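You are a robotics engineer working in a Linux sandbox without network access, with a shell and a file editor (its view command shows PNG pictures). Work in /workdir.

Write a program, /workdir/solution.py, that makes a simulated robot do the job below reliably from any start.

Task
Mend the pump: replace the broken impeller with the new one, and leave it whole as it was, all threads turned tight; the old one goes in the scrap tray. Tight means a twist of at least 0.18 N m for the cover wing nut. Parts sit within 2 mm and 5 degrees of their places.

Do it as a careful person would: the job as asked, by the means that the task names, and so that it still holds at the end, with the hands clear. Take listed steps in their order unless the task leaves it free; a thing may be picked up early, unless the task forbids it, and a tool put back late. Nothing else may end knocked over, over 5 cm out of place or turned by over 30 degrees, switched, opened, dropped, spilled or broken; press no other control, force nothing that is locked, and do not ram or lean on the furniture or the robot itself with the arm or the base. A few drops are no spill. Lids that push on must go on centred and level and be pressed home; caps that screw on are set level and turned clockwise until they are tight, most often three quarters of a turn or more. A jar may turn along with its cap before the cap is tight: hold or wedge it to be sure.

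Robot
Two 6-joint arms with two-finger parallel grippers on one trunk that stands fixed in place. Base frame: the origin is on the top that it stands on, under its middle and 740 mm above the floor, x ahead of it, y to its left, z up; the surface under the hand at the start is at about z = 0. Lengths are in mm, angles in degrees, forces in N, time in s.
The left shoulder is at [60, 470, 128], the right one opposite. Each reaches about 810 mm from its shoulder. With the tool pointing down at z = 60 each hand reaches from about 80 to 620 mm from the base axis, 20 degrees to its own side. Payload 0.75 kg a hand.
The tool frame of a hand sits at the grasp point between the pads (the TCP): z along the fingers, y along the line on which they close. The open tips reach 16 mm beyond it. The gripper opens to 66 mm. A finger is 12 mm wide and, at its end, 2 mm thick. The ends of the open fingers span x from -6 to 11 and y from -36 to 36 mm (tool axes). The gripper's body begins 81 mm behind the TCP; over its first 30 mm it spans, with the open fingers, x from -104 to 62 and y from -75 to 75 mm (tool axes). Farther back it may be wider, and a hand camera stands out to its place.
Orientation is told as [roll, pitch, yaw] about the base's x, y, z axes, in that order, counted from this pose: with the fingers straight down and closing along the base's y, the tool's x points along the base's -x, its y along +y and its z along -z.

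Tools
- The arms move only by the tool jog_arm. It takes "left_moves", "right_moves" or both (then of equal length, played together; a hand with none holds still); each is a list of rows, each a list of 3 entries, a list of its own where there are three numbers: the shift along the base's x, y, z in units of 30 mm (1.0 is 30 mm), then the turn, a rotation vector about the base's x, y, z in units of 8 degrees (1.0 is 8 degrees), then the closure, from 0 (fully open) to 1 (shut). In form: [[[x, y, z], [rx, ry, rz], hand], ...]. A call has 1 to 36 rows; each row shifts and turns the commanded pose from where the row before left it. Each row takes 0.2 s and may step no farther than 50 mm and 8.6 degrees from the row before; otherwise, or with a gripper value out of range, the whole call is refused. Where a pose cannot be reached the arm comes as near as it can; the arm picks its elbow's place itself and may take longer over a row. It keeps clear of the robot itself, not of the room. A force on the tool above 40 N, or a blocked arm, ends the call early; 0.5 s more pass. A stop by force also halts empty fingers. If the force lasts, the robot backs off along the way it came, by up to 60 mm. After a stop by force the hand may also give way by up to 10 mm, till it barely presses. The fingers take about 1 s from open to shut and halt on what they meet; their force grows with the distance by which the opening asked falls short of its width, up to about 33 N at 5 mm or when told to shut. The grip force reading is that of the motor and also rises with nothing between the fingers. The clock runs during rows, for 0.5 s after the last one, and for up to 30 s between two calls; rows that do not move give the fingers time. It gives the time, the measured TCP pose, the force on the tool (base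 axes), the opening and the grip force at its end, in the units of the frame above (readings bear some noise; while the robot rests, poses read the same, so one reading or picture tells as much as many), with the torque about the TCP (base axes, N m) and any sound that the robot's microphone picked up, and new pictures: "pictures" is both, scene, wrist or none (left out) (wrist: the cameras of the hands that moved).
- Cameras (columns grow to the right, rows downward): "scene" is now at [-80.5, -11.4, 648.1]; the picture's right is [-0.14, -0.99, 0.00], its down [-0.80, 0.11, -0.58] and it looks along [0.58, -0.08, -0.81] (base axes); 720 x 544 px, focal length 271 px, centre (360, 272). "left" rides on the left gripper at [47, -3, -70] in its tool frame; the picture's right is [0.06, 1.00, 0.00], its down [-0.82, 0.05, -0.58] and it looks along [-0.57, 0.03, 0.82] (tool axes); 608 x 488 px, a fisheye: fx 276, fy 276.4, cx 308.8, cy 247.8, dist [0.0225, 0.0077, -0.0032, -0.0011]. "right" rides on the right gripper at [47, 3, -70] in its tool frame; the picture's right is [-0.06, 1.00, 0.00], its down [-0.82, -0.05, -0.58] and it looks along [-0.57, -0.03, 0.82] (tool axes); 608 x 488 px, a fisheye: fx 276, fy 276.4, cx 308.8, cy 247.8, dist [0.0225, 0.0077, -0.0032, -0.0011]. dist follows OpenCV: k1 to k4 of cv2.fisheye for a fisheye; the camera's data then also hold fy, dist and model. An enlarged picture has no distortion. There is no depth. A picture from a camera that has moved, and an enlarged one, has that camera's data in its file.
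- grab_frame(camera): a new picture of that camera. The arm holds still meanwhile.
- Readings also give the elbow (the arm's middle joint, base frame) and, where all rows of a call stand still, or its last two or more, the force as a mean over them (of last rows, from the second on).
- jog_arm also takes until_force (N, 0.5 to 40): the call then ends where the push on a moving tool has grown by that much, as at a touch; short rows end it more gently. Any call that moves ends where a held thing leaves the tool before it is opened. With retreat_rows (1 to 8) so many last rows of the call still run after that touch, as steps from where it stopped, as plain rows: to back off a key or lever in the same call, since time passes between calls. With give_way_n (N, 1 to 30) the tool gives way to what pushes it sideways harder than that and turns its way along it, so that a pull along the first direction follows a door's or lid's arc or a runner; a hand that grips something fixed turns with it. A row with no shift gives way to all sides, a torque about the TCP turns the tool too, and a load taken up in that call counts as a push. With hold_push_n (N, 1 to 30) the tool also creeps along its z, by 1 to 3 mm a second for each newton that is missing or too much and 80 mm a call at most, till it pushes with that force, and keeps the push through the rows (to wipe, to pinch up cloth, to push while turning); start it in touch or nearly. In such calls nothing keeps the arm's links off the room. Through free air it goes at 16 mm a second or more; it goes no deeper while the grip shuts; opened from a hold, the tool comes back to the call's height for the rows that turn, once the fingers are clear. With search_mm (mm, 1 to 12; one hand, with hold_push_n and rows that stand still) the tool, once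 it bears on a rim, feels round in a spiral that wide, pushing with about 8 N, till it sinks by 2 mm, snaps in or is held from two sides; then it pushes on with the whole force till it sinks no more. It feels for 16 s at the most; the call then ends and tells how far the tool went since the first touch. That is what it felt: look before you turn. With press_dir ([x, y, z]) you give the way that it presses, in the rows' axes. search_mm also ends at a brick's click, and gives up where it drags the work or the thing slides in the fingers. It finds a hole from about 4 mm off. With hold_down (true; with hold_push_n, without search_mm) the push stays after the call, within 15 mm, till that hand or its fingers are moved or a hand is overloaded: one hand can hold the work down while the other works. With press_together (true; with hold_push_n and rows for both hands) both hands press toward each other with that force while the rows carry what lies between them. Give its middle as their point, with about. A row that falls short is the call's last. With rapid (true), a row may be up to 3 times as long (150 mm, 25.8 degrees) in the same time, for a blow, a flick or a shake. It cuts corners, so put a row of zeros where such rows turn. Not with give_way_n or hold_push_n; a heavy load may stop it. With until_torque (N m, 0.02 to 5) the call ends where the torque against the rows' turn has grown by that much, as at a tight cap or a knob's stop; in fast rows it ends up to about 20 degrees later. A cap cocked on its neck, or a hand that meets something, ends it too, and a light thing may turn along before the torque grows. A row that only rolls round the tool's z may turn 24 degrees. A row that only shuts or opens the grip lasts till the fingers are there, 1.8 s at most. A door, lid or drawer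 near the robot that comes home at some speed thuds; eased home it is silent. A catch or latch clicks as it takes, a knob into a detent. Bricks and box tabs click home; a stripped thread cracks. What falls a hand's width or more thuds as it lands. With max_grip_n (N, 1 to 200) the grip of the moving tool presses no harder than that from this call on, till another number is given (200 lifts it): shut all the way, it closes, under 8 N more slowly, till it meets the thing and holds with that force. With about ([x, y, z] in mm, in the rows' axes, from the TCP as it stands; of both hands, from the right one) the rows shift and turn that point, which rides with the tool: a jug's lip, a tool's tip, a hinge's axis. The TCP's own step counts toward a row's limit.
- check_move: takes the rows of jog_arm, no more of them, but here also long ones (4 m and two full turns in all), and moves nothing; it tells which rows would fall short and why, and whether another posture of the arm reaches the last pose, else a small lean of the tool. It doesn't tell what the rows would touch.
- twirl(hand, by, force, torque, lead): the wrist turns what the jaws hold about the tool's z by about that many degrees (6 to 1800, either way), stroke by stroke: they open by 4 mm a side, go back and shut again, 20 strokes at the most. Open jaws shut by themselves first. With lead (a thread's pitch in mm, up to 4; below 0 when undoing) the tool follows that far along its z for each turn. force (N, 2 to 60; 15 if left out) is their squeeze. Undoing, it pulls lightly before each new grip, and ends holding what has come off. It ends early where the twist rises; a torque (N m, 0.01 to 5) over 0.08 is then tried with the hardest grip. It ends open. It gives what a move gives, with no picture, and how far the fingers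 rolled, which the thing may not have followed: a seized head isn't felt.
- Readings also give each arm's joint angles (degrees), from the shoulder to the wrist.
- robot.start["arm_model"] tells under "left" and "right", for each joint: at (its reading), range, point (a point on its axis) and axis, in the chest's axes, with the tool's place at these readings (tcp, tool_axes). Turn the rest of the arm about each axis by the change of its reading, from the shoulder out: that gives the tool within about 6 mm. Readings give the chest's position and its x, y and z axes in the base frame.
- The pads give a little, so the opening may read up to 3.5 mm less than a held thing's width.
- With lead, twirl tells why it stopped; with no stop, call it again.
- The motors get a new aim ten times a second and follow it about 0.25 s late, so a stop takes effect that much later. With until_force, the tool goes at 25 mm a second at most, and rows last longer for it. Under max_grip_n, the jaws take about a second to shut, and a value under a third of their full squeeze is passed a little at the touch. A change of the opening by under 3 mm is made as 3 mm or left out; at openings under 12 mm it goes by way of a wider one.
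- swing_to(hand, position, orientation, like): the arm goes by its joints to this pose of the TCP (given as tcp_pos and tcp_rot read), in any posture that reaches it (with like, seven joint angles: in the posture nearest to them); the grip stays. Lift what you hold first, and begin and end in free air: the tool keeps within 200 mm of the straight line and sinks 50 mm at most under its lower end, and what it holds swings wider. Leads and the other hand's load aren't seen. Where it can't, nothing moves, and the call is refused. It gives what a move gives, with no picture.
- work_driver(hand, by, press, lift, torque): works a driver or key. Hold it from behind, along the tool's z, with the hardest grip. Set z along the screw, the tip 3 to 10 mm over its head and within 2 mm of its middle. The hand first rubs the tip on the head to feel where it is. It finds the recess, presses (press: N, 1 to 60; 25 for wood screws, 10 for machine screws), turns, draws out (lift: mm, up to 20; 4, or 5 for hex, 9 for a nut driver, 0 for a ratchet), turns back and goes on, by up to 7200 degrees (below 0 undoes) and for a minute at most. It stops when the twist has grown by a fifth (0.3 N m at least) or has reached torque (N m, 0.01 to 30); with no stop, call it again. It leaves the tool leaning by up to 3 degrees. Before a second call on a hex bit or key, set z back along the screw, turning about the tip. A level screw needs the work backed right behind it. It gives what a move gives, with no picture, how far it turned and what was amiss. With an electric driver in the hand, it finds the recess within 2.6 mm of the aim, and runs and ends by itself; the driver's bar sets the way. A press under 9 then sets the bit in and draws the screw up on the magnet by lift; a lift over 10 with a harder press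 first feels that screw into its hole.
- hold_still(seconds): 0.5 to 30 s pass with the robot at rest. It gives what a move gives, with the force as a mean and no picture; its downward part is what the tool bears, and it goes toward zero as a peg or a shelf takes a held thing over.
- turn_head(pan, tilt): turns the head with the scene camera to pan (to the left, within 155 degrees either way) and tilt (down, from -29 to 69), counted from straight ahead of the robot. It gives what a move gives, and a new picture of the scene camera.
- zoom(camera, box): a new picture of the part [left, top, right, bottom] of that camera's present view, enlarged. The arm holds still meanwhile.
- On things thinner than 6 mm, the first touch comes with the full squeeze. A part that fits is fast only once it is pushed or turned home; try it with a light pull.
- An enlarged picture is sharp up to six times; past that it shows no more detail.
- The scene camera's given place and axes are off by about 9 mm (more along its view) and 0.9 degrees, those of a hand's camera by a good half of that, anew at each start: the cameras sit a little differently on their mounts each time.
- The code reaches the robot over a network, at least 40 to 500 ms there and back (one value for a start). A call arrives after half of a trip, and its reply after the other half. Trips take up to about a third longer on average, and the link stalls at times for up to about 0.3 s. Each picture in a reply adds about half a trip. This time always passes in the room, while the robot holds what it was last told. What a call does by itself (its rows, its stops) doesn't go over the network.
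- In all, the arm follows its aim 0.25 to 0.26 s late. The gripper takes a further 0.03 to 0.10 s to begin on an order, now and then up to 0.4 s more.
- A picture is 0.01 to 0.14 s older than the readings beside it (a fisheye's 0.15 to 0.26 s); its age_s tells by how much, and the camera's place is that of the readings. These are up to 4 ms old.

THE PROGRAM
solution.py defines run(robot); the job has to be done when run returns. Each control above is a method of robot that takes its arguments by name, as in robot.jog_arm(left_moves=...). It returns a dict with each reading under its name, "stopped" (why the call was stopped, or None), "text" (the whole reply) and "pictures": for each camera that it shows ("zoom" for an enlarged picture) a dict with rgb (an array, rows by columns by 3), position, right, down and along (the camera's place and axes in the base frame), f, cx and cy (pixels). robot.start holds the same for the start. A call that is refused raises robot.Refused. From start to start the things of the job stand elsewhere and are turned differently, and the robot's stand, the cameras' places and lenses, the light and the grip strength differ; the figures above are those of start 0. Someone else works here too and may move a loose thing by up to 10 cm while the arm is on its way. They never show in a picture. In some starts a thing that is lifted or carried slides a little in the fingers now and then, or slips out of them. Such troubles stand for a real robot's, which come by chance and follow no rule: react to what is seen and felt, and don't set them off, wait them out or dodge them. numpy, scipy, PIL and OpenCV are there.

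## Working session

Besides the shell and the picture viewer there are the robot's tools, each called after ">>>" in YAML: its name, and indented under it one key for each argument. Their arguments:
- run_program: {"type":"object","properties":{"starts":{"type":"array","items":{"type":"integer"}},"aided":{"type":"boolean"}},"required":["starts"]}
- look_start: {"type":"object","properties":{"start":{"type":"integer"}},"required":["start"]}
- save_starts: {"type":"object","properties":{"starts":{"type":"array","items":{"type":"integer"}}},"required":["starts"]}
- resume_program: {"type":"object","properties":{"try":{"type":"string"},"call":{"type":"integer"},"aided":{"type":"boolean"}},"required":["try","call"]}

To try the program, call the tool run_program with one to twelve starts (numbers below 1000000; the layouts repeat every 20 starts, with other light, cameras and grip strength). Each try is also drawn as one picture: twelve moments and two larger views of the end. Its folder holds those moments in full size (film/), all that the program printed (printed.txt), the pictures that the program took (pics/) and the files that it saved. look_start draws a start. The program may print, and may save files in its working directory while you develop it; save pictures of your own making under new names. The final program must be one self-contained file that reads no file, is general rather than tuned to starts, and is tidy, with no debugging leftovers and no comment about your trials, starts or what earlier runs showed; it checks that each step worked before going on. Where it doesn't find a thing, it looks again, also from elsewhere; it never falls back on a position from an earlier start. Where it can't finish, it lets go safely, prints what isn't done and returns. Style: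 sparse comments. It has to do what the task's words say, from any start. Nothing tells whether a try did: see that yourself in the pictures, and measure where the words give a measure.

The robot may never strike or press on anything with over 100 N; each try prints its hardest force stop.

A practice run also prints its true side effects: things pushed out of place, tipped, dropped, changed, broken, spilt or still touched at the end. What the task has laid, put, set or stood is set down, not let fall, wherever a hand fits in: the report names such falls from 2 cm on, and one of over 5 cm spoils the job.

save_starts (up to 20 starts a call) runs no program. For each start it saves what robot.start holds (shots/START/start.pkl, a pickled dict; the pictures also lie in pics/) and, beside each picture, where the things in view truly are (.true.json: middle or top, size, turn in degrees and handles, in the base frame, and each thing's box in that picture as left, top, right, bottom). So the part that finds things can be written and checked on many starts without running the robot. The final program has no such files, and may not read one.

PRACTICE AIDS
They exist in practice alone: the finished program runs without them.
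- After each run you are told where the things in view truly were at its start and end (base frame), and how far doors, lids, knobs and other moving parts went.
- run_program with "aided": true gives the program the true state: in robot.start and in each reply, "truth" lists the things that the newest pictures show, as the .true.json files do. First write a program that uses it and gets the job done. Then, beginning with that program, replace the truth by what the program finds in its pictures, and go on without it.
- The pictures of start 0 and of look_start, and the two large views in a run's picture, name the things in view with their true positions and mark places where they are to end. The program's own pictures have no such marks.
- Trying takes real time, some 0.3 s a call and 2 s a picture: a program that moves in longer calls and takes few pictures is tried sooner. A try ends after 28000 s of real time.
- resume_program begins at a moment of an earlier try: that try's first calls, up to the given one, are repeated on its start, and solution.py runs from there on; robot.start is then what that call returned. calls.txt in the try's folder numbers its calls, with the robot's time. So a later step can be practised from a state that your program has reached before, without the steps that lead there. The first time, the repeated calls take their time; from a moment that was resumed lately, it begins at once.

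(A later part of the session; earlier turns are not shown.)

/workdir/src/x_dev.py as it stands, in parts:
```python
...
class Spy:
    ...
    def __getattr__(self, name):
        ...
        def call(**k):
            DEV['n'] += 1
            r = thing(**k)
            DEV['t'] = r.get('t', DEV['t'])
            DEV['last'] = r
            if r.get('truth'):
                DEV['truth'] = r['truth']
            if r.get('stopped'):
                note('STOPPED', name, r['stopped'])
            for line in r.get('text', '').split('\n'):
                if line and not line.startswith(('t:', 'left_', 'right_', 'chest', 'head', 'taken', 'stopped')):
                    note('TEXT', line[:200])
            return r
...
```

```bash
cd /workdir; cut -c1-200 runs/022_start5/log.txt | head -60; echo; grep -v "stroke\|examine" runs/022_start3/log.txt | cut -c1-190 | head -150
```

```text
[0 0] STEP 0 find the pump, the new impeller and the scrap tray wall 0
[1 3] TEXT left joints allow a turn about the tool's z of: [170.0, -170.0]
[2 7] TEXT right joints allow a turn about the tool's z of: [170.0, -170.0]
[4 7] TEXT 4.16 times; it has an f, cx and cy of its own
[4 7] examine pump [352.75  61.78   2.  ] 0.9 [345.59  60.9   14.6 ] -97 True
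[6 7] TEXT 4.53 times; it has an f, cx and cy of its own
[6 7] examine scrap tray [355.69 264.34   2.  ] 0.59 [356.39 262.2    3.85] 76 True
[8 7] TEXT 4.53 times; it has an f, cx and cy of its own
[8 7] examine new impeller [ 414.53 -155.06    2.  ] 0.84 [ 400.57 -150.15   17.16] 27 True
[9 21] TEXT right joints allow a turn about the tool's z of: [170.0, -170.0]
[10 21] right cal 0.39 [ -5.13 -31.13 -11.9  -12.09  -0.58  -0.73] 0.12
[11 24] TEXT right joints allow a turn about the tool's z of: [110.0, -230.0]
[12 24] right cal 0.41 [ -8.62 -27.98  -9.52  -4.56   2.33   0.86] 0.12
[13 27] TEXT right joints allow a turn about the tool's z of: [40.0, -300.0]
[14 27] right cal 0.62 [ -6.51 -26.04  -2.35  -4.22  -2.26   2.01] 0.07
[15 31] TEXT right joints allow a turn about the tool's z of: [130.0, -210.0]
[16 31] right cal 0.83 [ 1.1  -0.21  0.44  0.66 -0.82  0.67] 1.23
[17 33] TEXT right joints allow a turn about the tool's z of: [190.0, -150.0]
[18 33] right cal 0.85 [-0.04 -0.68 -0.12 -0.25 -0.1   0.09] 1.19
[19 36] TEXT right joints allow a turn about the tool's z of: [230.0, -110.0]
[20 36] right cal 0.84 [ 0.45 -0.16 -0.4  -0.11 -0.1   0.07] 1.16
[21 38] TEXT right joints allow a turn about the tool's z of: [310.0, -40.0]
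[22 38] right cal 0.82 [-0.6  -0.37 -0.68 -0.13  0.05  0.06] 1.14
[23 41] TEXT right joints allow a turn about the tool's z of: [270.0, -70.0]
[24 41] right cal 0.89 [-0.32  0.04 -0.21  0.08 -0.02 -0.06] 1.08
[24 41] right [-1.43 -0.51  0.51  3.54 -1.97  2.31] [ 7.6  17.33  1.26] [-4.44  0.14  0.51  0.59 -0.07  0.17]
[25 47] TEXT right joints allow a turn about the tool's z of: [180.0, -160.0]
[26 50] TEXT left joints allow a turn about the tool's z of: [170.0, -170.0]
[27 50] left cal 0.58 [-18.64 -24.79  -4.2   -5.56   0.21  -1.57] 0.11
[28 54] TEXT left joints allow a turn about the tool's z of: [110.0, -230.0]
[29 54] left cal 0.67 [-19.42 -25.09  -4.18  -4.99   0.35  -0.97] 0.08
[30 57] TEXT left joints allow a turn about the tool's z of: [40.0, -300.0]
[31 57] left cal 0.84 [-1.46  0.08 -4.99  3.13 -1.25 -1.49] 3.7
[32 60] TEXT left joints allow a turn about the tool's z of: [130.0, -210.0]
[33 60] left cal 0.83 [ 0.8   0.81 -0.54  0.65 -0.69 -0.12] 3.69
[34 62] TEXT left joints allow a turn about the tool's z of: [190.0, -150.0]
[35 62] left cal 0.89 [-0.16  0.18  0.39  0.2  -0.15 -0.08] 3.34
[36 65] TEXT left joints allow a turn about the tool's z of: [230.0, -110.0]
[37 65] left cal 0.91 [-0.3  -0.29  0.04  0.09  0.09  0.02] 3.07
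[38 68] TEXT left joints allow a turn about the tool's z of: [310.0, -30.0]
[39 68] left cal 0.87 [ 0.01  0.18  0.11  0.11 -0.15 -0.06] 2.87
[40 70] TEXT left joints allow a turn about the tool's z of: [270.0, -70.0]
[41 70] left cal 0.89 [-0.23  0.29 -0.47  0.29  0.08  0.03] 2.7
[41 70] left [ 0.66 -0.23  0.21 -0.24  1.54  1.44] [27.41 20.09  1.58] [ 1.91  2.78  9.12 -0.04 -0.48 -0.01]
[41 70] TROUBLE the left camera does not make out the pump
[42 76] TEXT left joints allow a turn about the tool's z of: [180.0, -160.0]
[44 76] TEXT 4.16 times; it has an f, cx and cy of its own
[44 76] examine pump [352.75  61.78   2.  ] 0.9 [345.54  60.91  14.58] -97 True
[45 85] TEXT left joints allow a turn about the tool's z of: [170.0, -170.0]
[46 85] left cal 0.51 [-20.07 -25.26   2.29  -6.56   1.12  -1.94] 0.12
[47 88] TEXT left joints allow a turn about the tool's z of: [110.0, -230.0]
[48 88] left cal 0.55 [-19.83 -25.43  -1.25  -5.84   0.71  -1.17] 0.12
[49 91] TEXT left joints allow a turn about the tool's z of: [40.0, -310.0]
[50 91] left cal 0.43 [-15.56 -27.     5.57  -8.75   0.29   2.3 ] 0.12
[51 94] TEXT left joints allow a turn about the tool's z of: [130.0, -210.0]
[52 94] left cal 0.43 [-15.9  -22.41   3.09  -3.68   1.06  -3.33] 0.12
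[53 97] TEXT left joints allow a turn about the tool's z of: [190.0, -150.0]
[54 97] left cal 0.45 [-18.44 -24.43  -3.2   -4.91   3.11  -0.15] 0.12
[55 100] TEXT left joints allow a turn about the tool's z of: [230.0, -110.0]
[56 100] left cal 0.48 [-17.46 -24.    -3.02  -4.62   2.62  -1.64] 0.12

[0 0] STEP 0 find the pump, the new impeller and the scrap tray wall 0
[1 3] TEXT left joints allow a turn about the tool's z of: [170.0, -170.0]
[2 7] TEXT right joints allow a turn about the tool's z of: [170.0, -170.0]
[4 7] TEXT 4.53 times; it has an f, cx and cy of its own
[6 7] TEXT 4.53 times; it has an f, cx and cy of its own
[8 7] TEXT 4.53 times; it has an f, cx and cy of its own
[9 20] TEXT left joints allow a turn about the tool's z of: [170.0, -170.0]
[10 20] left cal 0.83 [  6.46 -10.    -1.04  -0.72   1.27  -0.37] 0.05
[11 24] TEXT left joints allow a turn about the tool's z of: [110.0, -230.0]
[12 24] left cal 0.93 [-0.19 -0.12 -0.59 -0.21  0.11  0.09] 0.3
[13 26] TEXT left joints allow a turn about the tool's z of: [40.0, -310.0]
[14 26] left cal 0.86 [-0.37 -0.19 -0.08 -0.13  0.24  0.15] 0.38
[15 29] TEXT left joints allow a turn about the tool's z of: [130.0, -210.0]
[16 29] left cal 0.86 [-0.21 -0.04 -0.39 -0.04  0.04 -0.12] 0.41
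[17 32] TEXT left joints allow a turn about the tool's z of: [190.0, -150.0]
[18 32] left cal 0.85 [ 0.02 -0.19  0.18 -0.06 -0.12 -0.08] 0.44
[19 35] TEXT left joints allow a turn about the tool's z of: [230.0, -110.0]
[20 35] left cal 0.84 [ 0.08  0.46 -0.16  0.1   0.07  0.16] 0.52
[21 38] TEXT left joints allow a turn about the tool's z of: [300.0, -40.0]
[22 38] left cal 0.88 [-0.01 -0.04 -0.1   0.09 -0.13  0.06] 0.52
[23 41] TEXT left joints allow a turn about the tool's z of: [270.0, -70.0]
[24 41] left cal 0.89 [-0.31  0.12 -0.09  0.17  0.01  0.14] 0.55
[24 41] left [ 0.19 -0.04 -0.11 -1.66  0.2   0.04] [-12.17   6.88   0.38] [ 9.79 -2.95 -4.66  0.12 -0.21  0.  ]
[25 46] TEXT left joints allow a turn about the tool's z of: [170.0, -170.0]
[26 50] TEXT right joints allow a turn about the tool's z of: [170.0, -170.0]
[27 50] right cal 0.41 [ 11.76 -21.04  -2.98  -3.36  -2.77  -0.78] 0.1
[28 54] TEXT right joints allow a turn about the tool's z of: [110.0, -230.0]
[29 54] right cal 0.45 [ 11.92 -20.52  -5.24  -2.13  -1.54   1.52] 0.1
[30 57] TEXT right joints allow a turn about the tool's z of: [40.0, -310.0]
[31 57] right cal 0.81 [ 13.58 -22.99  -5.85  -3.33   1.07   1.71] 0.1
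[32 60] TEXT right joints allow a turn about the tool's z of: [140.0, -210.0]
[33 60] right cal 0.81 [ 1.34  1.    0.82  0.24 -0.23  0.06] 0.3
[34 63] TEXT right joints allow a turn about the tool's z of: [200.0, -150.0]
[35 63] right cal 0.86 [ 0.57  0.38  0.9  -0.13 -0.15  0.04] 0.53
[36 66] TEXT right joints allow a turn about the tool's z of: [240.0, -110.0]
[37 66] right cal 0.86 [-0.19 -0.6  -0.58 -0.21 -0.06 -0.1 ] 0.69
[38 69] TEXT right joints allow a turn about the tool's z of: [310.0, -30.0]
[39 69] right cal 0.8 [ 0.22  0.45  0.67  0.09 -0.02  0.13] 0.73
[40 71] TEXT right joints allow a turn about the tool's z of: [270.0, -70.0]
[41 71] right cal 0.85 [-0.03  0.47  0.31  0.1   0.    0.04] 0.69
[41 71] right [ 0.86 -0.27 -0.03 -0.38 -2.54  3.05] [-12.2    6.85   2.09] [-2.94 -0.86  2.59  0.38 -0.19 -0.27]
[41 71] CHECKPOINT 01
[41 71] STEP 1 take off the wing nut wall 91
[43 78] TEXT right joints allow a turn about the tool's z of: [20.0, -330.0]
[44 78] pump 0.84 [ 0.83 -0.11  0.29 -0.12 -0.13 -0.21]
[45 78] TEXT 4.62 times; it has an f, cx and cy of its own
[45 78] part wing nut 0.97 [ 0.04  0.1   0.64 -0.14 -0.    0.16]
[46 79] TEXT right joints allow a turn about the tool's z of: [20.0, -330.0]
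[47 81] TEXT right joints allow a turn about the tool's z of: [20.0, -330.0]
[48 82] TEXT right joints allow a turn about the tool's z of: [20.0, -330.0]
[49 83] TEXT right joints allow a turn about the tool's z of: [20.0, -330.0]
[49 83] grip wing nut 14.3 [-0.22  0.07 -0.09  0.08 -0.04 -0.07] 1
[50 87] TEXT right joints allow a turn about the tool's z of: [270.0, -80.0]
[51 90] TEXT right joints allow a turn about the tool's z of: [90.0, -260.0]
[52 90] TEXT 3.65 times; it has an f, cx and cy of its own
[52 90] part wing nut 0.96 [-0.68 -1.09  0.   -0.11 -0.32 -1.3 ]
[53 94] TEXT right joints allow a turn about the tool's z of: [270.0, -80.0]
[54 97] TEXT right joints allow a turn about the tool's z of: [80.0, -260.0]
[55 98] TEXT right joints allow a turn about the tool's z of: [80.0, -260.0]
[56 99] TEXT right joints allow a turn about the tool's z of: [80.0, -260.0]
[57 100] TEXT right joints allow a turn about the tool's z of: [80.0, -260.0]
[58 103] TEXT right joints allow a turn about the tool's z of: [270.0, -80.0]
[59 107] TEXT right joints allow a turn about the tool's z of: [90.0, -260.0]
[60 108] TEXT right joints allow a turn about the tool's z of: [90.0, -260.0]
[61 109] TEXT right joints allow a turn about the tool's z of: [90.0, -260.0]
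[62 110] TEXT right joints allow a turn about the tool's z of: [90.0, -260.0]
[63 111] TEXT right joints allow a turn about the tool's z of: [90.0, -260.0]
[64 114] TEXT right joints allow a turn about the tool's z of: [270.0, -80.0]
[65 116] TEXT right joints allow a turn about the tool's z of: [270.0, -80.0]
[65 116] tug 0.6792653977429097 [-2.09 -1.69 -9.41]
[66 117] TEXT right joints allow a turn about the tool's z of: [270.0, -80.0]
[67 120] TEXT right joints allow a turn about the tool's z of: [90.0, -260.0]
[68 120] TEXT 3.51 times; it has an f, cx and cy of its own
[68 120] part wing nut 0.96 [-1.98 -3.16  0.16  0.05 -0.32 -2.85]
[69 122] TEXT right joints allow a turn about the tool's z of: [80.0, -260.0]
[70 123] TEXT right joints allow a turn about the tool's z of: [80.0, -260.0]
[71 126] TEXT right joints allow a turn about the tool's z of: [270.0, -80.0]
[72 128] TEXT right joints allow a turn about the tool's z of: [270.0, -80.0]
[72 128] tug 0.24010035808075259 [ -2.1   -0.92 -10.01]
[73 129] TEXT right joints allow a turn about the tool's z of: [270.0, -80.0]
[74 132] TEXT right joints allow a turn about the tool's z of: [80.0, -260.0]
[75 133] TEXT right joints allow a turn about the tool's z of: [80.0, -260.0]
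[76 134] TEXT right joints allow a turn about the tool's z of: [80.0, -260.0]
[77 135] TEXT right joints allow a turn about the tool's z of: [80.0, -260.0]
[78 136] TEXT right joints allow a turn about the tool's z of: [80.0, -260.0]
[79 140] TEXT right joints allow a turn about the tool's z of: [270.0, -80.0]
[80 141] TEXT right joints allow a turn about the tool's z of: [270.0, -80.0]
[80 141] tug 2.0877234879662865 [ -2.02  -0.82 -13.91]
[81 142] TEXT right joints allow a turn about the tool's z of: [270.0, -80.0]
[82 145] TEXT right joints allow a turn about the tool's z of: [90.0, -260.0]
[83 146] TEXT right joints allow a turn about the tool's z of: [90.0, -260.0]
[84 147] TEXT right joints allow a turn about the tool's z of: [90.0, -260.0]
[85 151] TEXT right joints allow a turn about the tool's z of: [270.0, -80.0]
[86 152] TEXT right joints allow a turn about the tool's z of: [270.0, -80.0]
[86 152] tug 3.101616257721048 [ -3.16  -2.75 -16.19]
[87 153] TEXT right joints allow a turn about the tool's z of: [270.0, -80.0]
[88 156] TEXT right joints allow a turn about the tool's z of: [90.0, -260.0]
[89 156] TEXT 3.72 times; it has an f, cx and cy of its own
[89 156] part wing nut 0.97 [-1.   -3.62  0.09 -0.15 -0.26  1.63]
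[90 158] TEXT right joints allow a turn about the tool's z of: [90.0, -260.0]
[91 159] TEXT right joints allow a turn about the tool's z of: [90.0, -260.0]
[92 162] TEXT right joints allow a turn about the tool's z of: [270.0, -80.0]
[93 164] TEXT right joints allow a turn about the tool's z of: [270.0, -80.0]
[93 164] tug 4.26938217770163 [ -3.36  -3.38 -16.1 ]
[94 165] TEXT right joints allow a turn about the tool's z of: [270.0, -80.0]
[95 168] TEXT right joints allow a turn about the tool's z of: [90.0, -260.0]
[96 169] TEXT right joints allow a turn about the tool's z of: [90.0, -260.0]
[97 172] TEXT right joints allow a turn about the tool's z of: [270.0, -80.0]
[98 174] TEXT right joints allow a turn about the tool's z of: [270.0, -80.0]
[98 174] tug 3.3806917305423383 [ -2.86  -2.74 -15.26]
[99 175] TEXT right joints allow a turn about the tool's z of: [270.0, -80.0]
[100 178] TEXT right joints allow a turn about the tool's z of: [90.0, -260.0]
[101 179] TEXT right joints allow a turn about the tool's z of: [90.0, -260.0]
[102 182] TEXT right joints allow a turn about the tool's z of: [270.0, -80.0]
[103 184] TEXT right joints allow a turn about the tool's z of: [270.0, -80.0]
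[103 184] tug 2.5496499579094234 [ -2.27  -1.3  -12.91]
[104 185] TEXT right joints allow a turn about the tool's z of: [270.0, -80.0]
[105 188] TEXT right joints allow a turn about the tool's z of: [90.0, -260.0]
[106 188] TEXT 3.60 times; it has an f, cx and cy of its own
[106 188] part wing nut 0.34 [-2.7  -5.96 -3.14 -0.25  0.21  2.14]
[107 190] TEXT right joints allow a turn about the tool's z of: [80.0, -260.0]
[108 191] TEXT right joints allow a turn about the tool's z of: [80.0, -260.0]
[109 192] TEXT right joints allow a turn about the tool's z of: [80.0, -260.0]
[110 195] TEXT right joints allow a turn about the tool's z of: [270.0, -80.0]
[111 197] TEXT right joints allow a turn about the tool's z of: [270.0, -80.0]
[111 197] tug 4.449075196315562 [ -2.83  -3.17 -16.13]
[112 198] TEXT right joints allow a turn about the tool's z of: [270.0, -80.0]
[113 201] TEXT right joints allow a turn about the tool's z of: [90.0, -260.0]
[114 201] TEXT 3.52 times; it has an f, cx and cy of its own
[114 201] part wing nut 0.3 [ -4.16  -4.77  -1.36  -0.    -0.24 -84.41]
[115 203] TEXT right joints allow a turn about the tool's z of: [90.0, -260.0]
[116 204] TEXT right joints allow a turn about the tool's z of: [90.0, -260.0]
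[117 207] TEXT right joints allow a turn about the tool's z of: [270.0, -80.0]
[118 208] TEXT right joints allow a turn about the tool's z of: [270.0, -80.0]
[118 208] tug 4.807910989359698 [ -3.35  -4.7  -16.23]
[119 210] TEXT right joints allow a turn about the tool's z of: [270.0, -80.0]
[120 212] TEXT right joints allow a turn about the tool's z of: [80.0, -260.0]
[121 212] TEXT 3.93 times; it has an f, cx and cy of its own
[121 212] part wing nut 0.45 [ -4.73  -4.69  -0.74   0.02  -0.09 -78.1 ]
[122 214] TEXT right joints allow a turn about the tool's z of: [80.0, -260.0]
[123 215] TEXT right joints allow a turn about the tool's z of: [90.0, -260.0]
[124 219] TEXT right joints allow a turn about the tool's z of: [270.0, -80.0]
[125 220] TEXT right joints allow a turn about the tool's z of: [270.0, -80.0]
[125 220] tug 9.161216829323791 [-0.69 -0.58 -5.37]
[126 221] TEXT right joints allow a turn about the tool's z of: [270.0, -80.0]
[128 225] TEXT right joints allow a turn about the tool's z of: [180.0, -170.0]
[129 225] TEXT 3.01 times; it has an f, cx and cy of its own
[129 225] held wing nut 0.47 [-1.78  0.03  1.53  0.21 -1.28 -3.29] width 13.5
[130 228] TEXT right joints allow a turn about the tool's z of: [180.0, -170.0]
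[131 229] TEXT right joints allow a turn about the tool's z of: [180.0, -170.0]
```

View /workdir/runs/022_start3/film.png

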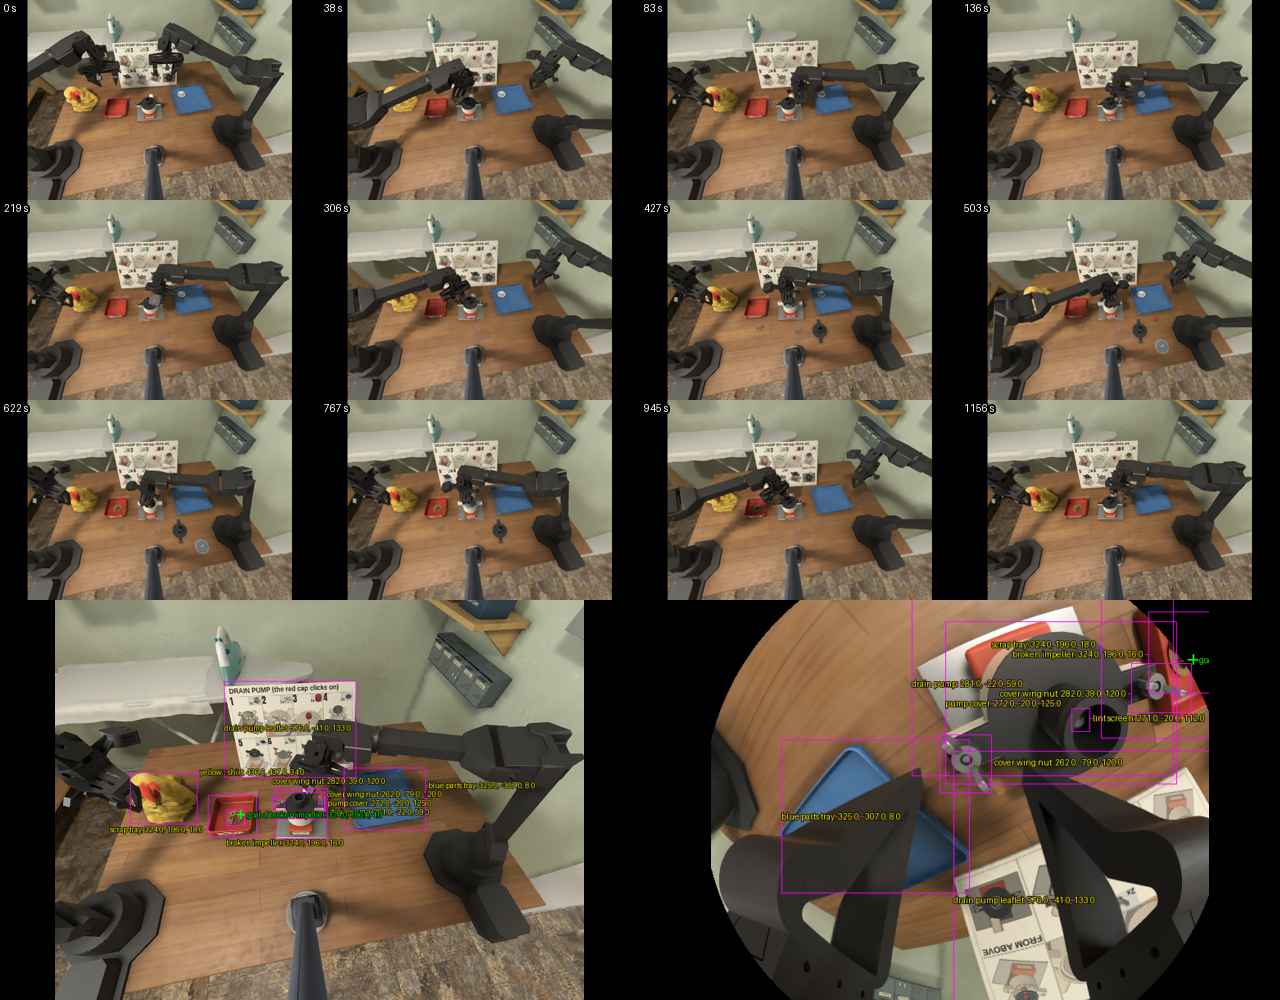

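```bash
cd /workdir; sed -i "s/if line and not line.startswith(('t:', 'left_', 'right_', 'chest', 'head', 'taken', 'stopped')):/if line and 'joints allow' not in line and 'of its own' not in line and not line.startswith(('t:', 'left_', 'right_', 'chest', 'head', 'taken', 'stopped')):/" src/x_dev.py
cat > lg <<'E'
#!/bin/bash
# lg run [from step] [to step] [exclude regex]
f=$(ls /workdir/runs/$1*/log.txt | head -1)
grep -v "joints allow\|of its own\|CHECKPOINT" $f | awk -v a=${2:-0} -v b=${3:-99} '/ STEP /{s=$4} s>=a&&s<=b' | grep -Ev "${4:-xxxx}" | sed -E 's/([0-9]\.[0-9]{2})[0-9]+/\1/g; s/ +/ /g; s/\[ /[/g; s/ \]/]/g' | cut -c1-170
E
chmod +x lg; ./lg 022_start3 1 2
```

```text
[41 71] STEP 1 take off the wing nut wall 91
[44 78] pump 0.84 [0.83 -0.11 0.29 -0.12 -0.13 -0.21]
[45 78] part wing nut 0.97 [0.04 0.1 0.64 -0.14 -0. 0.16]
[49 83] grip wing nut 14.3 [-0.22 0.07 -0.09 0.08 -0.04 -0.07] 1
[50 87] stroke 249 14.3 [-0.47 -0.2 0.66 0.82 0.82 249.14] -0.02 1
[52 90] part wing nut 0.96 [-0.68 -1.09 0. -0.11 -0.32 -1.3]
[53 94] stroke 179 14.3 [-2.49 -0.04 0.26 0.15 1.13 179.1] -0.06 0
[58 103] stroke 182 14.3 [1.33 -1.53 0.27 -0.13 0.74 181.8] -0.07 3
[64 114] stroke 180 14.3 [-0.42 -1.96 0.54 -0.23 0.97 180.09] -0.09 4
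[65 116] tug 0.67 [-2.09 -1.69 -9.41]
[68 120] part wing nut 0.96 [-1.98 -3.16 0.16 0.05 -0.32 -2.85]
[71 126] stroke 182 14.3 [-1.4 -0.43 0.83 -0.07 1. 181.77] -0.05 2
[72 128] tug 0.24 [-2.1 -0.92 -10.01]
[79 140] stroke 181 14.3 [-1.27 -0.46 0.9 -0.14 1.15 181.28] -0.07 4
[80 141] tug 2.08 [-2.02 -0.82 -13.91]
[85 151] stroke 180 14.3 [-0.62 -1.78 0.44 -0.15 1.14 179.83] -0.06 2
[86 152] tug 3.10 [-3.16 -2.75 -16.19]
[89 156] part wing nut 0.97 [-1. -3.62 0.09 -0.15 -0.26 1.63]
[92 162] stroke 179 14.3 [-1.12 -1.51 0.4 -0.1 1.05 179.31] -0.04 2
[93 164] tug 4.26 [-3.36 -3.38 -16.1]
[97 172] stroke 178 14.3 [0.43 -2.05 0.37 -0.41 0.67 178.41] -0.06 1
[98 174] tug 3.38 [-2.86 -2.74 -15.26]
[102 182] stroke 179 14.6 [2.08 -4.05 0.27 -0.59 0.6 179.47] -0.03 1
[103 184] tug 2.54 [-2.27 -1.3 -12.91]
[106 188] part wing nut 0.34 [-2.7 -5.96 -3.14 -0.25 0.21 2.14]
[110 195] stroke 180 2.9 [4.62 -2.85 0.92 -0.21 0.2 180.44] -0.06 3
[111 197] tug 4.44 [-2.83 -3.17 -16.13]
[114 201] part wing nut 0.3 [-4.16 -4.77 -1.36 -0. -0.24 -84.41]
[117 207] stroke 180 34.6 [-6.14 1.59 0.02 -0.02 1.29 180.21] -0.06 2
[118 208] tug 4.80 [-3.35 -4.7 -16.23]
[121 212] part wing nut 0.45 [-4.73 -4.69 -0.74 0.02 -0.09 -78.1]
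[124 219] stroke 181 13.5 [1.57 -1.92 2.63 -0.18 0.49 180.51] -0.02 2
[125 220] tug 9.16 [-0.69 -0.58 -5.37]
[129 225] held wing nut 0.47 [-1.78 0.03 1.53 0.21 -1.28 -3.29] width 13.5
[131 229] lay wing nut [-0.32 1.24 1.96 0.32 -0.21 0.01]
[135 233] part wing nut 0.89 [-0.38 1.29 1.5 -0.14 -0.18 21.43]
[135 233] STEP 2 take off the wing nut wall 333
[139 243] pump 0.88 [-2.79 -10.58 2.13 0.07 -0.02 0.17]
[140 243] part wing nut 0.97 [0.19 0.09 0.76 -0.3 0.08 0.09]
[144 249] grip wing nut 14.3 [0.08 -0.21 1.33 -0.53 -0.06 -0.06] 1
[145 252] stroke 120 14.3 [0.72 1.31 0.6 0.59 -0.88 119.95] -0.04 1
[147 255] part wing nut 0.91 [-0.12 -0.28 -0.46 0.04 0.04 -0.48]
[150 261] stroke 180 14.3 [1.4 0.1 0.85 -0.3 -1.04 180.31] -0.04 2
[153 268] stroke 180 14.3 [1.67 0.42 1.14 -0.21 -1.03 179.53] -0.07 1
[156 276] stroke 180 14.3 [0.04 0.35 0.4 -0.03 -0.55 180.45] -0.02 1
[158 279] part wing nut 0.9 [-0.05 0.19 0.35 -0. 0.08 -1.13]
[159 283] stroke 180 14.3 [2.07 1.2 0.41 -0.06 -0.63 179.54] -0.07 0
[160 284] tug 2.15 [4. -7.19 -7.91]
[166 295] stroke 182 14.3 [3.42 2.26 0.71 0.3 -0.91 181.59] -0.05 3
[167 296] tug 0.41 [1.72 -3.71 -10.66]
[171 305] stroke 180 14.3 [6.67 3.04 1.33 0.4 -1.36 179.71] -0.08 1
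[172 306] tug 1.26 [4.38 -9.55 -5.99]
[175 311] part wing nut 0.95 [5.29 0.36 -0.03 -0.16 0.42 -2.64]
[177 316] stroke 182 14.3 [-0.28 0.51 0.54 0.2 -0.57 181.7] -0.08 1
[178 317] tug 0.97 [4.6 -9.07 -8.01]
[182 326] stroke 182 14.3 [3.01 1.86 0.45 -0.04 -0.7 182.1] -0.04 1
[183 327] tug 0.51 [4.78 -9.4 -8.76]
[187 336] stroke 179 14.3 [4.18 1.09 0.37 0.03 -1.07 179.29] -0.09 1
[188 337] tug 1.91 [-0.35 0.65 -12.45]
[191 342] part wing nut 0.91 [3.34 -0.14 -0.18 0.02 0.2 -4.86]
[193 347] stroke 182 14.3 [0.62 -0.14 2. 0.01 -0.56 182.47] -0.02 1
[194 348] tug 1.02 [0.04 -0.74 -13.78]
[198 357] stroke 184 14.3 [1.73 1.28 0.52 0.25 -0.79 183.51] -0.05 1
[199 358] tug 0.99 [-0.36 1.17 -12.31]
[203 367] stroke 180 14.3 [3.15 1.24 0.24 0.34 -1.09 179.7] 0.0 1
[204 368] tug 15.30 [0.85 -0.79 -3.97]
[208 373] held wing nut 0.92 [1.14 0.05 1.03 0.5 1.06 2.02] width 14.3
[210 376] lay wing nut [-1.12 0.57 1.99 -0.31 -0.07 0.18]
[214 380] part wing nut 0.85 [-0.58 -0.08 2.36 -0.31 0.21 0.09]
```

```bash
cd /workdir; ./lg 022_start3 3 8 | head -130
```

```text
[214 380] STEP 3 take off the cover wall 566
[218 390] pump 0.76 [6.08 1.75 2.43 -0.46 -0.23 -3.02]
[224 398] grip cover 30.9 [0.02 0.23 0.92 -0.22 -0.35 0.02] 2
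[228 404] held cover 0.88 [-0.33 0.34 0.14 0.01 0.02 0.01] width 30.9
[230 408] lay cover [-0.41 0.4 1.37 0.53 -0.17 0.2]
[234 411] part cover 0.82 [-0.69 -0.83 1.94 -0.22 0.04 0.43]
[234 411] STEP 4 take off the lint screen wall 599
[237 416] pump 0.66 [-0.48 -0.7 2.4 -0.13 -0.44 0.34]
[245 426] grip lint screen 12.5 [0.15 0.11 -4.72 -0.48 -0.02 0.14] 5
[249 433] held lint screen 0.81 [-1.01 -0.06 -0.8 -0.05 0.42 -0.36] width 12.5
[251 436] lay lint screen [-0.04 -0.72 2.51 0.28 -0.01 0.11]
[255 440] part lint screen 0.93 [-0.46 -0.45 1.84 -0.3 -0.08 0.24]
[255 440] STEP 5 take off the red cap wall 632
[258 446] pump 0.81 [1.09 0.07 2.54 -0.09 -0.16 -0.3]
[262 457] brace 4 [1.98 -1.53 0.69] [-1.01 -0.95 5.97]
[263 459] brace 7 [2.06 -1.39 0.67] [0.1 -2.58 12.45]
[264 460] brace 10 [2.06 -1.34 0.55] [-0.55 0.25 21.38]
[265 460] pump 0.87 [-0.3 0.13 2.6 -0.01 -0.24 0.18]
[269 465] grip red cap 16.6 [0.07 0.02 -0.63 0.2 -0.03 -0.31] 1
[270 466] pull 8 [-0.24 0.03 -0.12 -0.09 -0.17 -0.08] [2. 2.7 -16.18] 16.6 [-1.7 1.93 21.99] 117.66
[271 467] TEXT heard: pop
[271 467] pull 11 [0.52 2.91 18.32 1.83 -1.04 -0.06] [-0.3 -0.37 -6.81] 16.6 [-1.23 -0.35 21.25] 117.66
[273 469] held red cap 0.94 [-0.27 0.19 -0.19 0.01 0.04 -0.01] width 16.6
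[279 482] held red cap 0.87 [-0.19 -0.02 0.27 -0.09 0.15 -0.29] width 16.6
[282 487] lay red cap [-0.22 -0.59 1.98 0.6 -0.29 0.18]
[286 491] part red cap 0.95 [-0.46 -0.05 1.48 -0.12 -0.09 -6.15]
[286 491] STEP 6 put the broken impeller in the scrap tray wall 696
[289 499] pump 0.81 [-0.23 -0.38 2.57 0.04 -0.08 -0.19]
[294 506] grip broken impeller 16.1 [-0.27 -0.23 1.31 -0.57 -0.31 0.03] 2
[297 512] tray 0.99 [0.19 -3.91 -0.39 0.03 -0.2 -0.09]
[299 515] held broken impeller 0.91 [-1.34 -0.11 -0.22 -0.3 -1.64 -0.04] width 15.9
[302 519] lay broken impeller [0.83 -0.67 0.66 -0.16 -0.31 0.26]
[306 522] part broken impeller 0.95 [0.05 -0.06 0.73 -0.34 -0.1 0.95]
[306 522] STEP 7 fit the new impeller wall 730
[309 531] part new impeller 0.93 [0.38 3.89 6.41 0.22 -0.42 -0.23]
[317 540] grip new impeller 16.1 [0.66 -0.47 0.02 0.27 -0.24 0.34] 5
[320 546] held new impeller 0.87 [-0.38 -0.67 0.27 -0.04 -0.57 -0.32] width 16.1
[321 546] pump 0.82 [-0.51 0.12 2.54 -0.1 -0.1 0.13]
[330 558] approach new impeller (0, 0) 0.78 6 [0.89 -0.67 24.67 -0.23 0.06 0.19] [1.4 3.6 3.5]
[332 560] down [0.39 -0.83 0.76 0.09 -0.32 0.25] [4.4 6.3 13.5]
[336 564] pump 0.7 [0.48 0.16 2.49 -0.1 -0.09 0.]
[337 564] part new impeller 0.89 [-0.73 0.53 -2.91 -0.08 0.24 4.13]
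[337 564] seated new impeller [0.12 -0.25 0.28 -0.19 0.06 -175.63]
[337 564] STEP 8 fit the red cap wall 776
[339 570] part red cap 0.97 [-0.01 -0.57 1.36 -0.1 -0.2 0.]
[343 575] grip red cap 16.6 [-0.52 -0.49 -0.03 -0.2 -0.01 0.13] 1
[346 582] held red cap 0.9 [-0.21 0.24 0.46 0.19 0.67 -0.11] width 16.6
[347 582] pump 0.84 [0.17 -0.11 2.5 -0.02 -0.19 -0.12]
[360 597] approach red cap (0, 0) 0.53 10 [0.06 -0.47 1.41 0.35 -0.14 0.09] [1.5 3.8 4.5]
[362 599] push 6 -0.07 [4.15 7.11 11.4] 16.6 [262.64 -9.25 106.38 0.83 -0.26 66.53]
[363 600] tug 14.42 [-0.56 -0.23 -5.31]
[375 613] approach red cap (1, 0) 1.44 9 [0.34 0.15 1.21 0.35 -0.33 -0.1] [2.1 4. 8.7]
[377 615] push 6 -0.15 [0.13 0.37 11.2] 16.6 [263.27 -7.55 106.3 0.81 -0.45 66.28]
[378 616] tug 11.68 [1.7 2.68 -3.17]
[382 621] approach red cap (-1, 0) 0.94 1 [1.21 1.96 2.82 0.54 -0.3 -0.09] [3. 5. 4.1]
[384 622] push 6 0.39 [1.86 5.11 6.97] 16.6 [263.23 -7.71 106.84 1.1 -0.41 66.28]
[385 624] push 9 -0.56 [-1.64 -2.31 10.49] 16.6 [263.41 -8.03 105.89 0.94 -0.39 66.28]
[386 625] tug 12.96 [-0.34 0.34 -4.6]
[396 636] approach red cap (0, 1) 0.96 7 [1.39 0.74 3.33 0.29 -0.59 0.2] [1. 3.4 4.6]
[398 638] push 6 0.19 [2.05 2.41 5.79] 16.6 [262.98 -7.8 106.64 0.61 -0.68 66.58]
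[399 639] push 9 -0.18 [0.29 -0.03 9.98] 16.6 [263.1 -7.87 106.27 0.56 -0.72 66.59]
[400 640] tug 14.18 [-0.9 -1.29 -5.21]
[404 645] approach red cap (0, -1) 0.85 1 [-0.26 1.38 2.8 0.01 -0.21 0.2] [3.2 3.2 4.8]
[406 647] push 6 0.17 [-1.7 -4.9 3.83] 16.6 [263.41 -7.67 106.62 0.37 -0.38 66.66]
[407 648] push 9 -0.95 [-1.87 -5.76 9.68] 16.6 [263.1 -7.87 105.5 0.18 -0.3 66.63]
[408 649] tug 14.13 [-0.65 -0.9 -5.94]
[421 664] approach red cap (2, 0) 1.07 10 [-0. -0.28 1.77 -0. 0.01 -0.04] [1.6 2. 6.7]
[423 665] push 6 0.29 [0.44 -0.15 5.77] 16.6 [263.64 -7.11 106.74 0.5 0.01 66.24]
[424 666] push 9 -0.56 [0.66 0.32 12.3] 16.6 [263.8 -7.31 105.89 0.4 -0.07 66.26]
[425 668] tug 13.87 [0.51 -0.16 -5.02]
[431 675] approach red cap (-2, 0) 0.94 3 [0.81 1.63 7.45 0.81 -0.5 0.05] [3.7 9.9 15.3]
[433 677] push 6 5.38 [4.33 8.65 8.86] 16.4 [262.92 -8.42 111.83 1.62 -0.74 66.36]
[434 678] push 9 -1.1 [0.71 0.42 7.54] 16.4 [263.03 -9.21 105.35 0.8 -0.44 66.36]
[435 679] tug 13.96 [-0.5 -1.02 -5.36]
[442 687] approach red cap (0, 0) 1.1 4 [0.32 0.47 1.39 0.06 -0.11 0.08] [0.1 1.6 3.1]
[444 689] push 6 -1.03 [-1.75 -4.38 5.15] 16.4 [262.95 -8.72 105.42 0.4 -0.27 66.47]
[445 690] tug 14.52 [-1.32 -2.11 -6.17]
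[446 691] TROUBLE the red cap does not go on
[450 695] held red cap 0.82 [0.26 0.07 -1.28 -0.62 2.11 0.27] width 16.4
[451 695] pump 0.8 [-0.48 -0.22 2.69 -0.09 -0.13 0.1]
[463 711] approach red cap (0, 0) 1.13 9 [0.7 -0.17 1.16 0.23 -0.26 0.33] [1.6 5. 7.2]
[465 713] push 6 0.1 [4.39 10.24 14.12] 16.4 [262.46 -9.47 105.52 2.6 -1.94 67.09]
[466 714] push 9 -0.03 [3.88 8.26 17.21] 16.4 [262.53 -9.51 105.39 2.63 -1.96 67.09]
[467 716] tug 12.77 [-0.38 0.85 -5.13]
[473 723] approach red cap (1, 0) 0.81 3 [-0.01 -0.86 2.46 -0.07 -0.12 0.14] [0.2 3.3 4.]
[475 724] push 6 0.1 [1.51 3.14 4.8] 16.4 [262.24 -9.21 105.52 1.99 -1.59 66.89]
[476 725] push 9 0.0 [1.48 2.53 10.51] 16.4 [262.35 -9.3 105.43 1.97 -1.62 66.89]
[477 727] push 12 0.0 [2.35 4.73 18.35] 16.4 [262.48 -9.4 105.43 1.98 -1.58 66.87]
[478 728] TEXT heard: snap
[478 728] push 15 -1.21 [3.76 8.64 24.48] 16.4 [262.66 -9.13 104.22 2. -1.59 66.87]
[479 729] tug -0.26 [3.19 7.18 -13.51]
[484 734] pump 0.78 [0.56 0.35 2.43 0.05 -0.17 0.07]
[485 734] part red cap 0.98 [-0.71 -0.71 -2.16 -0.28 -0.24 0.35]
[485 734] seated red cap [0.36 -0.03 0.06 -0.11 -0.49 128.51]
```

```bash
cd /workdir; ./lg 022_start3 9 13 | head -130; grep -c . runs/022_start3/calls.txt; sed -n '476,480p' runs/022_start3/calls.txt | cut -c1-200
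```

```text
[485 734] STEP 9 fit the lint screen wall 987
[487 741] part lint screen 0.92 [0.28 0.3 -0.01 -0.34 -0.13 0.04]
[492 748] grip lint screen 12.5 [0.7 -0.42 0.01 -0.02 0.18 -0.04] 2
[495 755] held lint screen 0.9 [-0.51 -0.38 -0.66 -0.02 -3.41 -0.17] width 12.5
[496 755] pump 0.92 [-0.23 0.03 2.73 -0.01 0.04 0.09]
[503 764] approach lint screen (0, 0) 1.13 4 [0.09 -0.05 2.99 0.59 -0.12 -0.08] [7.1 15.9 5.1]
[511 772] approach lint screen (1, 0) 0.85 4 [-0.2 -0.43 1.17 0.16 -0.31 0.14] [-0.3 -0.2 6.3]
[513 773] down [-0.33 -0.37 0.86 0.15 -0.3 -0.07] [-4. -10.1 2.3]
[517 777] pump 0.63 [0.12 0.03 -0.76 -0.32 0.35 -0.26]
[518 777] part lint screen 0.96 [-0.24 0.1 -0.08 -0.07 0.22 -1.04]
[518 777] seated lint screen [-0.88 -0.33 3.3 0.05 0.11 -1.11]
[518 777] STEP 10 fit the cover wall 1031
[520 782] part cover 0.79 [0.13 0.04 -0.34 -0.16 -0.06 -0.06]
[526 790] grip cover 30.9 [0.08 -0.82 0.21 -0.24 -0.04 0.06] 3
[529 796] held cover 0.78 [0.19 -0.11 -0.16 0.07 0.35 -0.14] width 30.9
[530 796] pump 0.67 [-0. 0.04 0.64 -0.26 0.13 0.15]
[538 806] approach cover (0, 0) 0.86 5 [0.58 0.01 6.16 0.09 -0.47 0.01] [1.8 3. 3.8]
[540 808] down [0.09 -0.19 1.45 0.34 -0.48 0.11] [1.8 3. 10.2]
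[544 812] pump 0.65 [-0.15 -0.3 0.14 -0.38 -0.09 0.08]
[545 812] part cover 0.82 [-0.23 -0.03 -0.03 -0.41 0.55 -0.22]
[545 812] seated cover [-0.06 -0.16 1.92 -0.09 -0.04 -0.11]
[545 812] STEP 11 fit the wing nut wall 1073
[548 822] part wing nut 0.85 [0.18 -0.19 -0.08 -0.31 0.08 -0.07]
[552 826] grip wing nut 14.3 [-0.27 -0.67 0.78 -0.9 -0.46 -0.11] 1
[555 832] held wing nut 0.92 [-0.08 -0.37 0.04 0.33 -0.91 -0.01] width 14.3
[556 832] pump 0.78 [-0.2 -0.08 0.26 0.18 -0.03 -0.22]
[557 832] stud 0.82 [0.38 0.83 0. -0. 0. -0.]
[569 847] approach wing nut (0, 0) 1.3 9 [-0.36 -0.99 7.39 -0.9 -0.47 -0.08] [4.3 -7.9 16.6]
[571 851] started [269.72 51.5 135.42 -1.31 0.41 -213.2] [-2.5 3.1 -3.3] [-0.26 0.01 0.1]
[572 852] tug 0.60 [0.34 -2.22 -14.04]
[578 861] pump 0.74 [1.84 2.44 -0.26 0. 0.02 2.25]
[579 861] part wing nut 0.95 [-0.03 0.16 0.91 -0.22 0.14 20.33]
[585 870] grip wing nut 14.3 [0.15 -0.18 -0.02 -0.07 -0.15 -0.07] 3
[586 873] stroke -142 14.3 [-1.65 -0.39 -0.4 -0.25 0.84 -142.19] 0.07 3
[588 876] part wing nut 0.96 [-0.2 -0.13 0.05 -0.06 0.05 0.02]
[589 880] stroke -180 14.3 [-1.87 -0.57 -0.2 -0.22 0.83 -179.5] 0.06 0
[591 888] stroke -180 14.3 [-2.51 -1.15 -0.26 -0.31 0.81 -179.84] 0.1 0
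[593 894] stroke -180 14.3 [-2.17 -0.94 -0.34 -0.33 0.77 -180.29] 0.06 0
[595 898] part wing nut 0.95 [-0.33 0.55 0.3 -0.03 0.01 1.12]
[596 902] stroke -180 14.3 [-1.28 -0.48 -0.11 -0.43 0.87 -180.45] 0.05 0
[599 910] stroke -181 14.3 [-0.91 -0.54 -0.18 -0.39 0.81 -180.99] 0.07 1
[602 918] stroke -180 14.3 [-0.46 -0.89 0.25 -0.68 0.53 -180.47] 0.05 1
[604 922] part wing nut 0.96 [-0.24 1.07 -0.04 0.05 0.05 2.95]
[606 926] stroke -181 14.3 [-0.63 -0.98 -0.37 -0.36 0.52 -180.51] 0.06 1
[608 933] stroke -182 14.3 [-1.95 -0.94 -0.38 -0.35 0.76 -181.58] 0.04 0
[610 940] stroke -180 14.3 [-1.34 -1.1 0.35 -0.35 0.7 -180.07] 0.03 0
[612 943] part wing nut 0.98 [-0.36 0.74 -0.22 -0.1 0.01 4.55]
[615 949] STOPPED jog_arm stopped in row 11 (left hand): the torque grew by the amount asked; the commanded pose is now the measured one
[615 949] stroke -173 13.8 [-0.54 -0.5 -1.04 -0.57 0.7 -172.72] -0.02 2
[618 952] twists [0. 0.24 0.41 0.5] 14.6
[621 955] pump 0.61 [0.63 3.25 0.29 -0.06 -0.26 -0.18]
[622 955] part wing nut 0.97 [1.7 0.89 -0.43 0.25 0.1 24.17]
[622 955] tight [-0.06 -0.27 1.59 0.24 0.29 159.17]
[622 955] STEP 12 fit the wing nut wall 1318
[625 966] part wing nut 0.94 [0.2 -0.45 0.39 0.32 0.02 0.14]
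[628 970] grip wing nut 14.6 [-0.79 0.02 0.58 0.11 0.04 0.11] 0
[631 976] held wing nut 0.94 [-0.27 0.83 0.12 0.14 -0.62 0.06] width 14.3
[632 976] pump 0.66 [0.89 -0.03 0.71 -0.14 -0.4 -0.29]
[633 976] stud 0.83 [-0.14 -0.19 0. 0. -0. 0.]
[638 983] approach wing nut (0, 0) 0.93 2 [-0.06 -0.22 7.72 0.62 -0.07 -0.13] [3.1 4.8 19.5]
[640 987] started [258.46 -66.15 135.5 1.49 -1.26 -85.23] [0.1 -1.1 4.1] [0.02 0.05 0.05]
[641 988] tug 1.42 [6.33 11.93 -6.25]
[647 997] pump 0.71 [-0.13 0.02 0.39 0.1 -0.43 0.5]
[648 997] part wing nut 0.93 [-0.24 -0.03 0.3 0.11 -0.01 7.43]
[652 1003] grip wing nut 14.3 [-0.23 -0.98 -0.67 0.05 -0.21 -0.01] 0
[653 1006] stroke -128 14.3 [-0.05 -0.13 -0.35 -0.06 -0.58 -127.86] 0.06 0
[655 1009] part wing nut 0.98 [-0.42 -0.29 0.01 0.13 0.31 -0.09]
[657 1015] stroke -180 14.3 [-0.39 -0.25 -0.39 0.15 -0.61 -179.6] 0.03 1
[660 1024] stroke -180 14.3 [0.4 -0.03 0.13 0.55 -0.7 -180.12] 0.06 1
[663 1033] stroke -180 14.3 [0.2 -1.05 -0.25 0.67 -0.57 -179.99] 0.05 1
[665 1036] part wing nut 0.97 [-0.51 -0.55 0.15 0.12 0.24 1.86]
[668 1044] STOPPED jog_arm stopped in row 11 (right hand): the torque grew by the amount asked; the commanded pose is now the measured one
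[668 1044] stroke -181 14.3 [1.81 -0.8 -0.51 0.4 -0.66 -180.51] 0.01 2
[685 1061] twists short [0. 0.08 0.07 0.03 0.06 0.05 0.09 0.05 0.08 0.08 0.09 0.1 0.1 0.09 0.04 0.05 0.08 0.04] 14.3
[687 1065] part wing nut 0.93 [-0.24 -0.1 -0.61 -0.08 0.1 -66.]
[692 1078] stroke -125 14.0 [-0.46 -0.85 -0.07 -1.06 1.17 -125.45] 0.04 4
[695 1087] stroke -170 14.6 [-0.42 -2.47 -0.01 -1.59 1.06 -170.06] 0.04 1
[697 1090] part wing nut 0.93 [-3.46 -2.62 0.5 -0.19 0.14 -1.41]
[699 1097] stroke -179 14.6 [-0.75 -2.88 -0.83 -1.74 0.85 -178.58] 0.07 1
[702 1106] STOPPED jog_arm stopped in row 11 (right hand): the torque grew by the amount asked; the commanded pose is now the measured one
[702 1106] stroke -176 14.3 [-0.79 -0.61 -0.2 -1.67 0.71 -175.77] -0.07 1
[719 1124] twists short [0. 0.08 0.06 0.06 0.07 0.1 0.06 0.05 0.05 0.04 0.06 0.08 0.08 0.04 0.04 0.07 0.06 0.05] 14.3
[721 1128] part wing nut 0.94 [-0.99 -1.56 -0.48 -0.05 0.12 -60.24]
[726 1141] stroke -133 14.3 [-0.48 -0.18 -0.51 -0.24 -0.59 -132.68] 0.09 4
[728 1144] part wing nut 0.97 [0.57 -0.12 0.04 -0.01 0.16 -2.3]
[731 1150] stroke -168 14.6 [2.73 -0.73 0.03 0.02 -1.31 -168.46] 0.46 2
[733 1152] twists [0. 0.53 0.58] 14.8
[736 1155] pump 0.74 [-2.04 -5.37 0.61 -0. -0.09 -3.73]
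[737 1155] part wing nut 0.97 [-0.69 0.18 -0.33 -0.19 0.08 29.15]
[737 1155] tight [0.23 0.06 1.67 0.14 -0.17 -76.69]
[737 1155] END wall 1641
737
476 725.4 s jog_arm
477 726.6 s jog_arm
478 727.9 s jog_arm
479 729.4 s jog_arm
480 730.6 s jog_arm
```

```bash
cd /workdir; ls runs/022_start5/pics | head -40 | tr '\n' ' '; cat runs/022_start5/pics/*_left.json | head -c 1200; ls runs; cat build.sh
```

```text
000_left.json 000_left.png 000_right.json 000_right.png 000_scene.json 000_scene.png 004_scene.json 004_scene.png 005_zoom.json 005_zoom.png 006_scene.json 006_scene.png 007_zoom.json 007_zoom.png 008_scene.json 008_scene.png 009_zoom.json 009_zoom.png 012_right.json 012_right.png 014_right.json 014_right.png 017_right.json 017_right.png 019_right.json 019_right.png 022_right.json 022_right.png 024_right.json 024_right.png 027_right.json 027_right.png 029_right.json 029_right.png 033_left.json 033_left.png 036_left.json 036_left.png 038_left.json 038_left.png {"position": [250.2, 188.8, 325.8], "right": [-0.0592, 0.9983, 0.0083], "down": [0.8207, 0.0438, 0.5698], "along": [0.5684, 0.0406, -0.8218], "f": 276.0, "cx": 308.8, "cy": 247.8, "fy": 276.4, "dist": [0.0225, 0.0077, -0.0032, -0.0011], "model": "fisheye", "age_s": 0.182}{"position": [318.7, 89.5, 272.7], "right": [0.7747, 0.6323, 0.0053], "down": [0.522, -0.6442, 0.5591], "along": [0.357, -0.4304, -0.8291], "f": 276.0, "cx": 308.8, "cy": 247.8, "fy": 276.4, "dist": [0.0225, 0.0077, -0.0032, -0.0011], "model": "fisheye", "age_s": 0.211}{"position": [343.5, 79.8, 283.7], "right": [0.8901, -0.4447, 0.0998], "down": [-0.4469, -0.8085, 0.3829], "along": [-0.0895, -0.3854, -0.9184], "f": 276.0, "cx": 308.8, "cy": 247.8, "fy": 276.4, "dist": [0.0225, 0.0077, -0.0032, -0.0011], "model": "fisheye", "age_s": 0.187}{"position":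 [392.1, 80.6, 271.7], "right": [0.0216, -0.971, 0.2383], "down": [-0.7878, 0.1301, 0.602], "along": [-0.6155, -0.2008, -0.7621], "f": 276.0, "cx": 308.8, "cy": 247.8, "fy": 276.4, "dist": [0.0225, 0.0077, -0.0032, -0.0011], "model": "fisheye", "age_s": 0.208}{"position": [304.6, 132.2, 293.8], "right": [0.985, -0.007, 0.1726], "down": [-0.1381, -0.6327, 0.7619], "alon002_start0
003_start0
004_start11
004_start3
005_start3
006_start3
007_start23
007_start3
008_start3
008_start8
009_start8
010_start8
011_start3
012_start3
013_start3
014_start3
015_start3
016_start3
017_start3
018_start3
019_start3
020_start3
021_start3
022_start3
022_start5
#!/bin/bash
# usage: build.sh files... -> solution.py
cat "$@" | grep -v '^from [a-z0-9_]* import \*' > /workdir/solution.py
```

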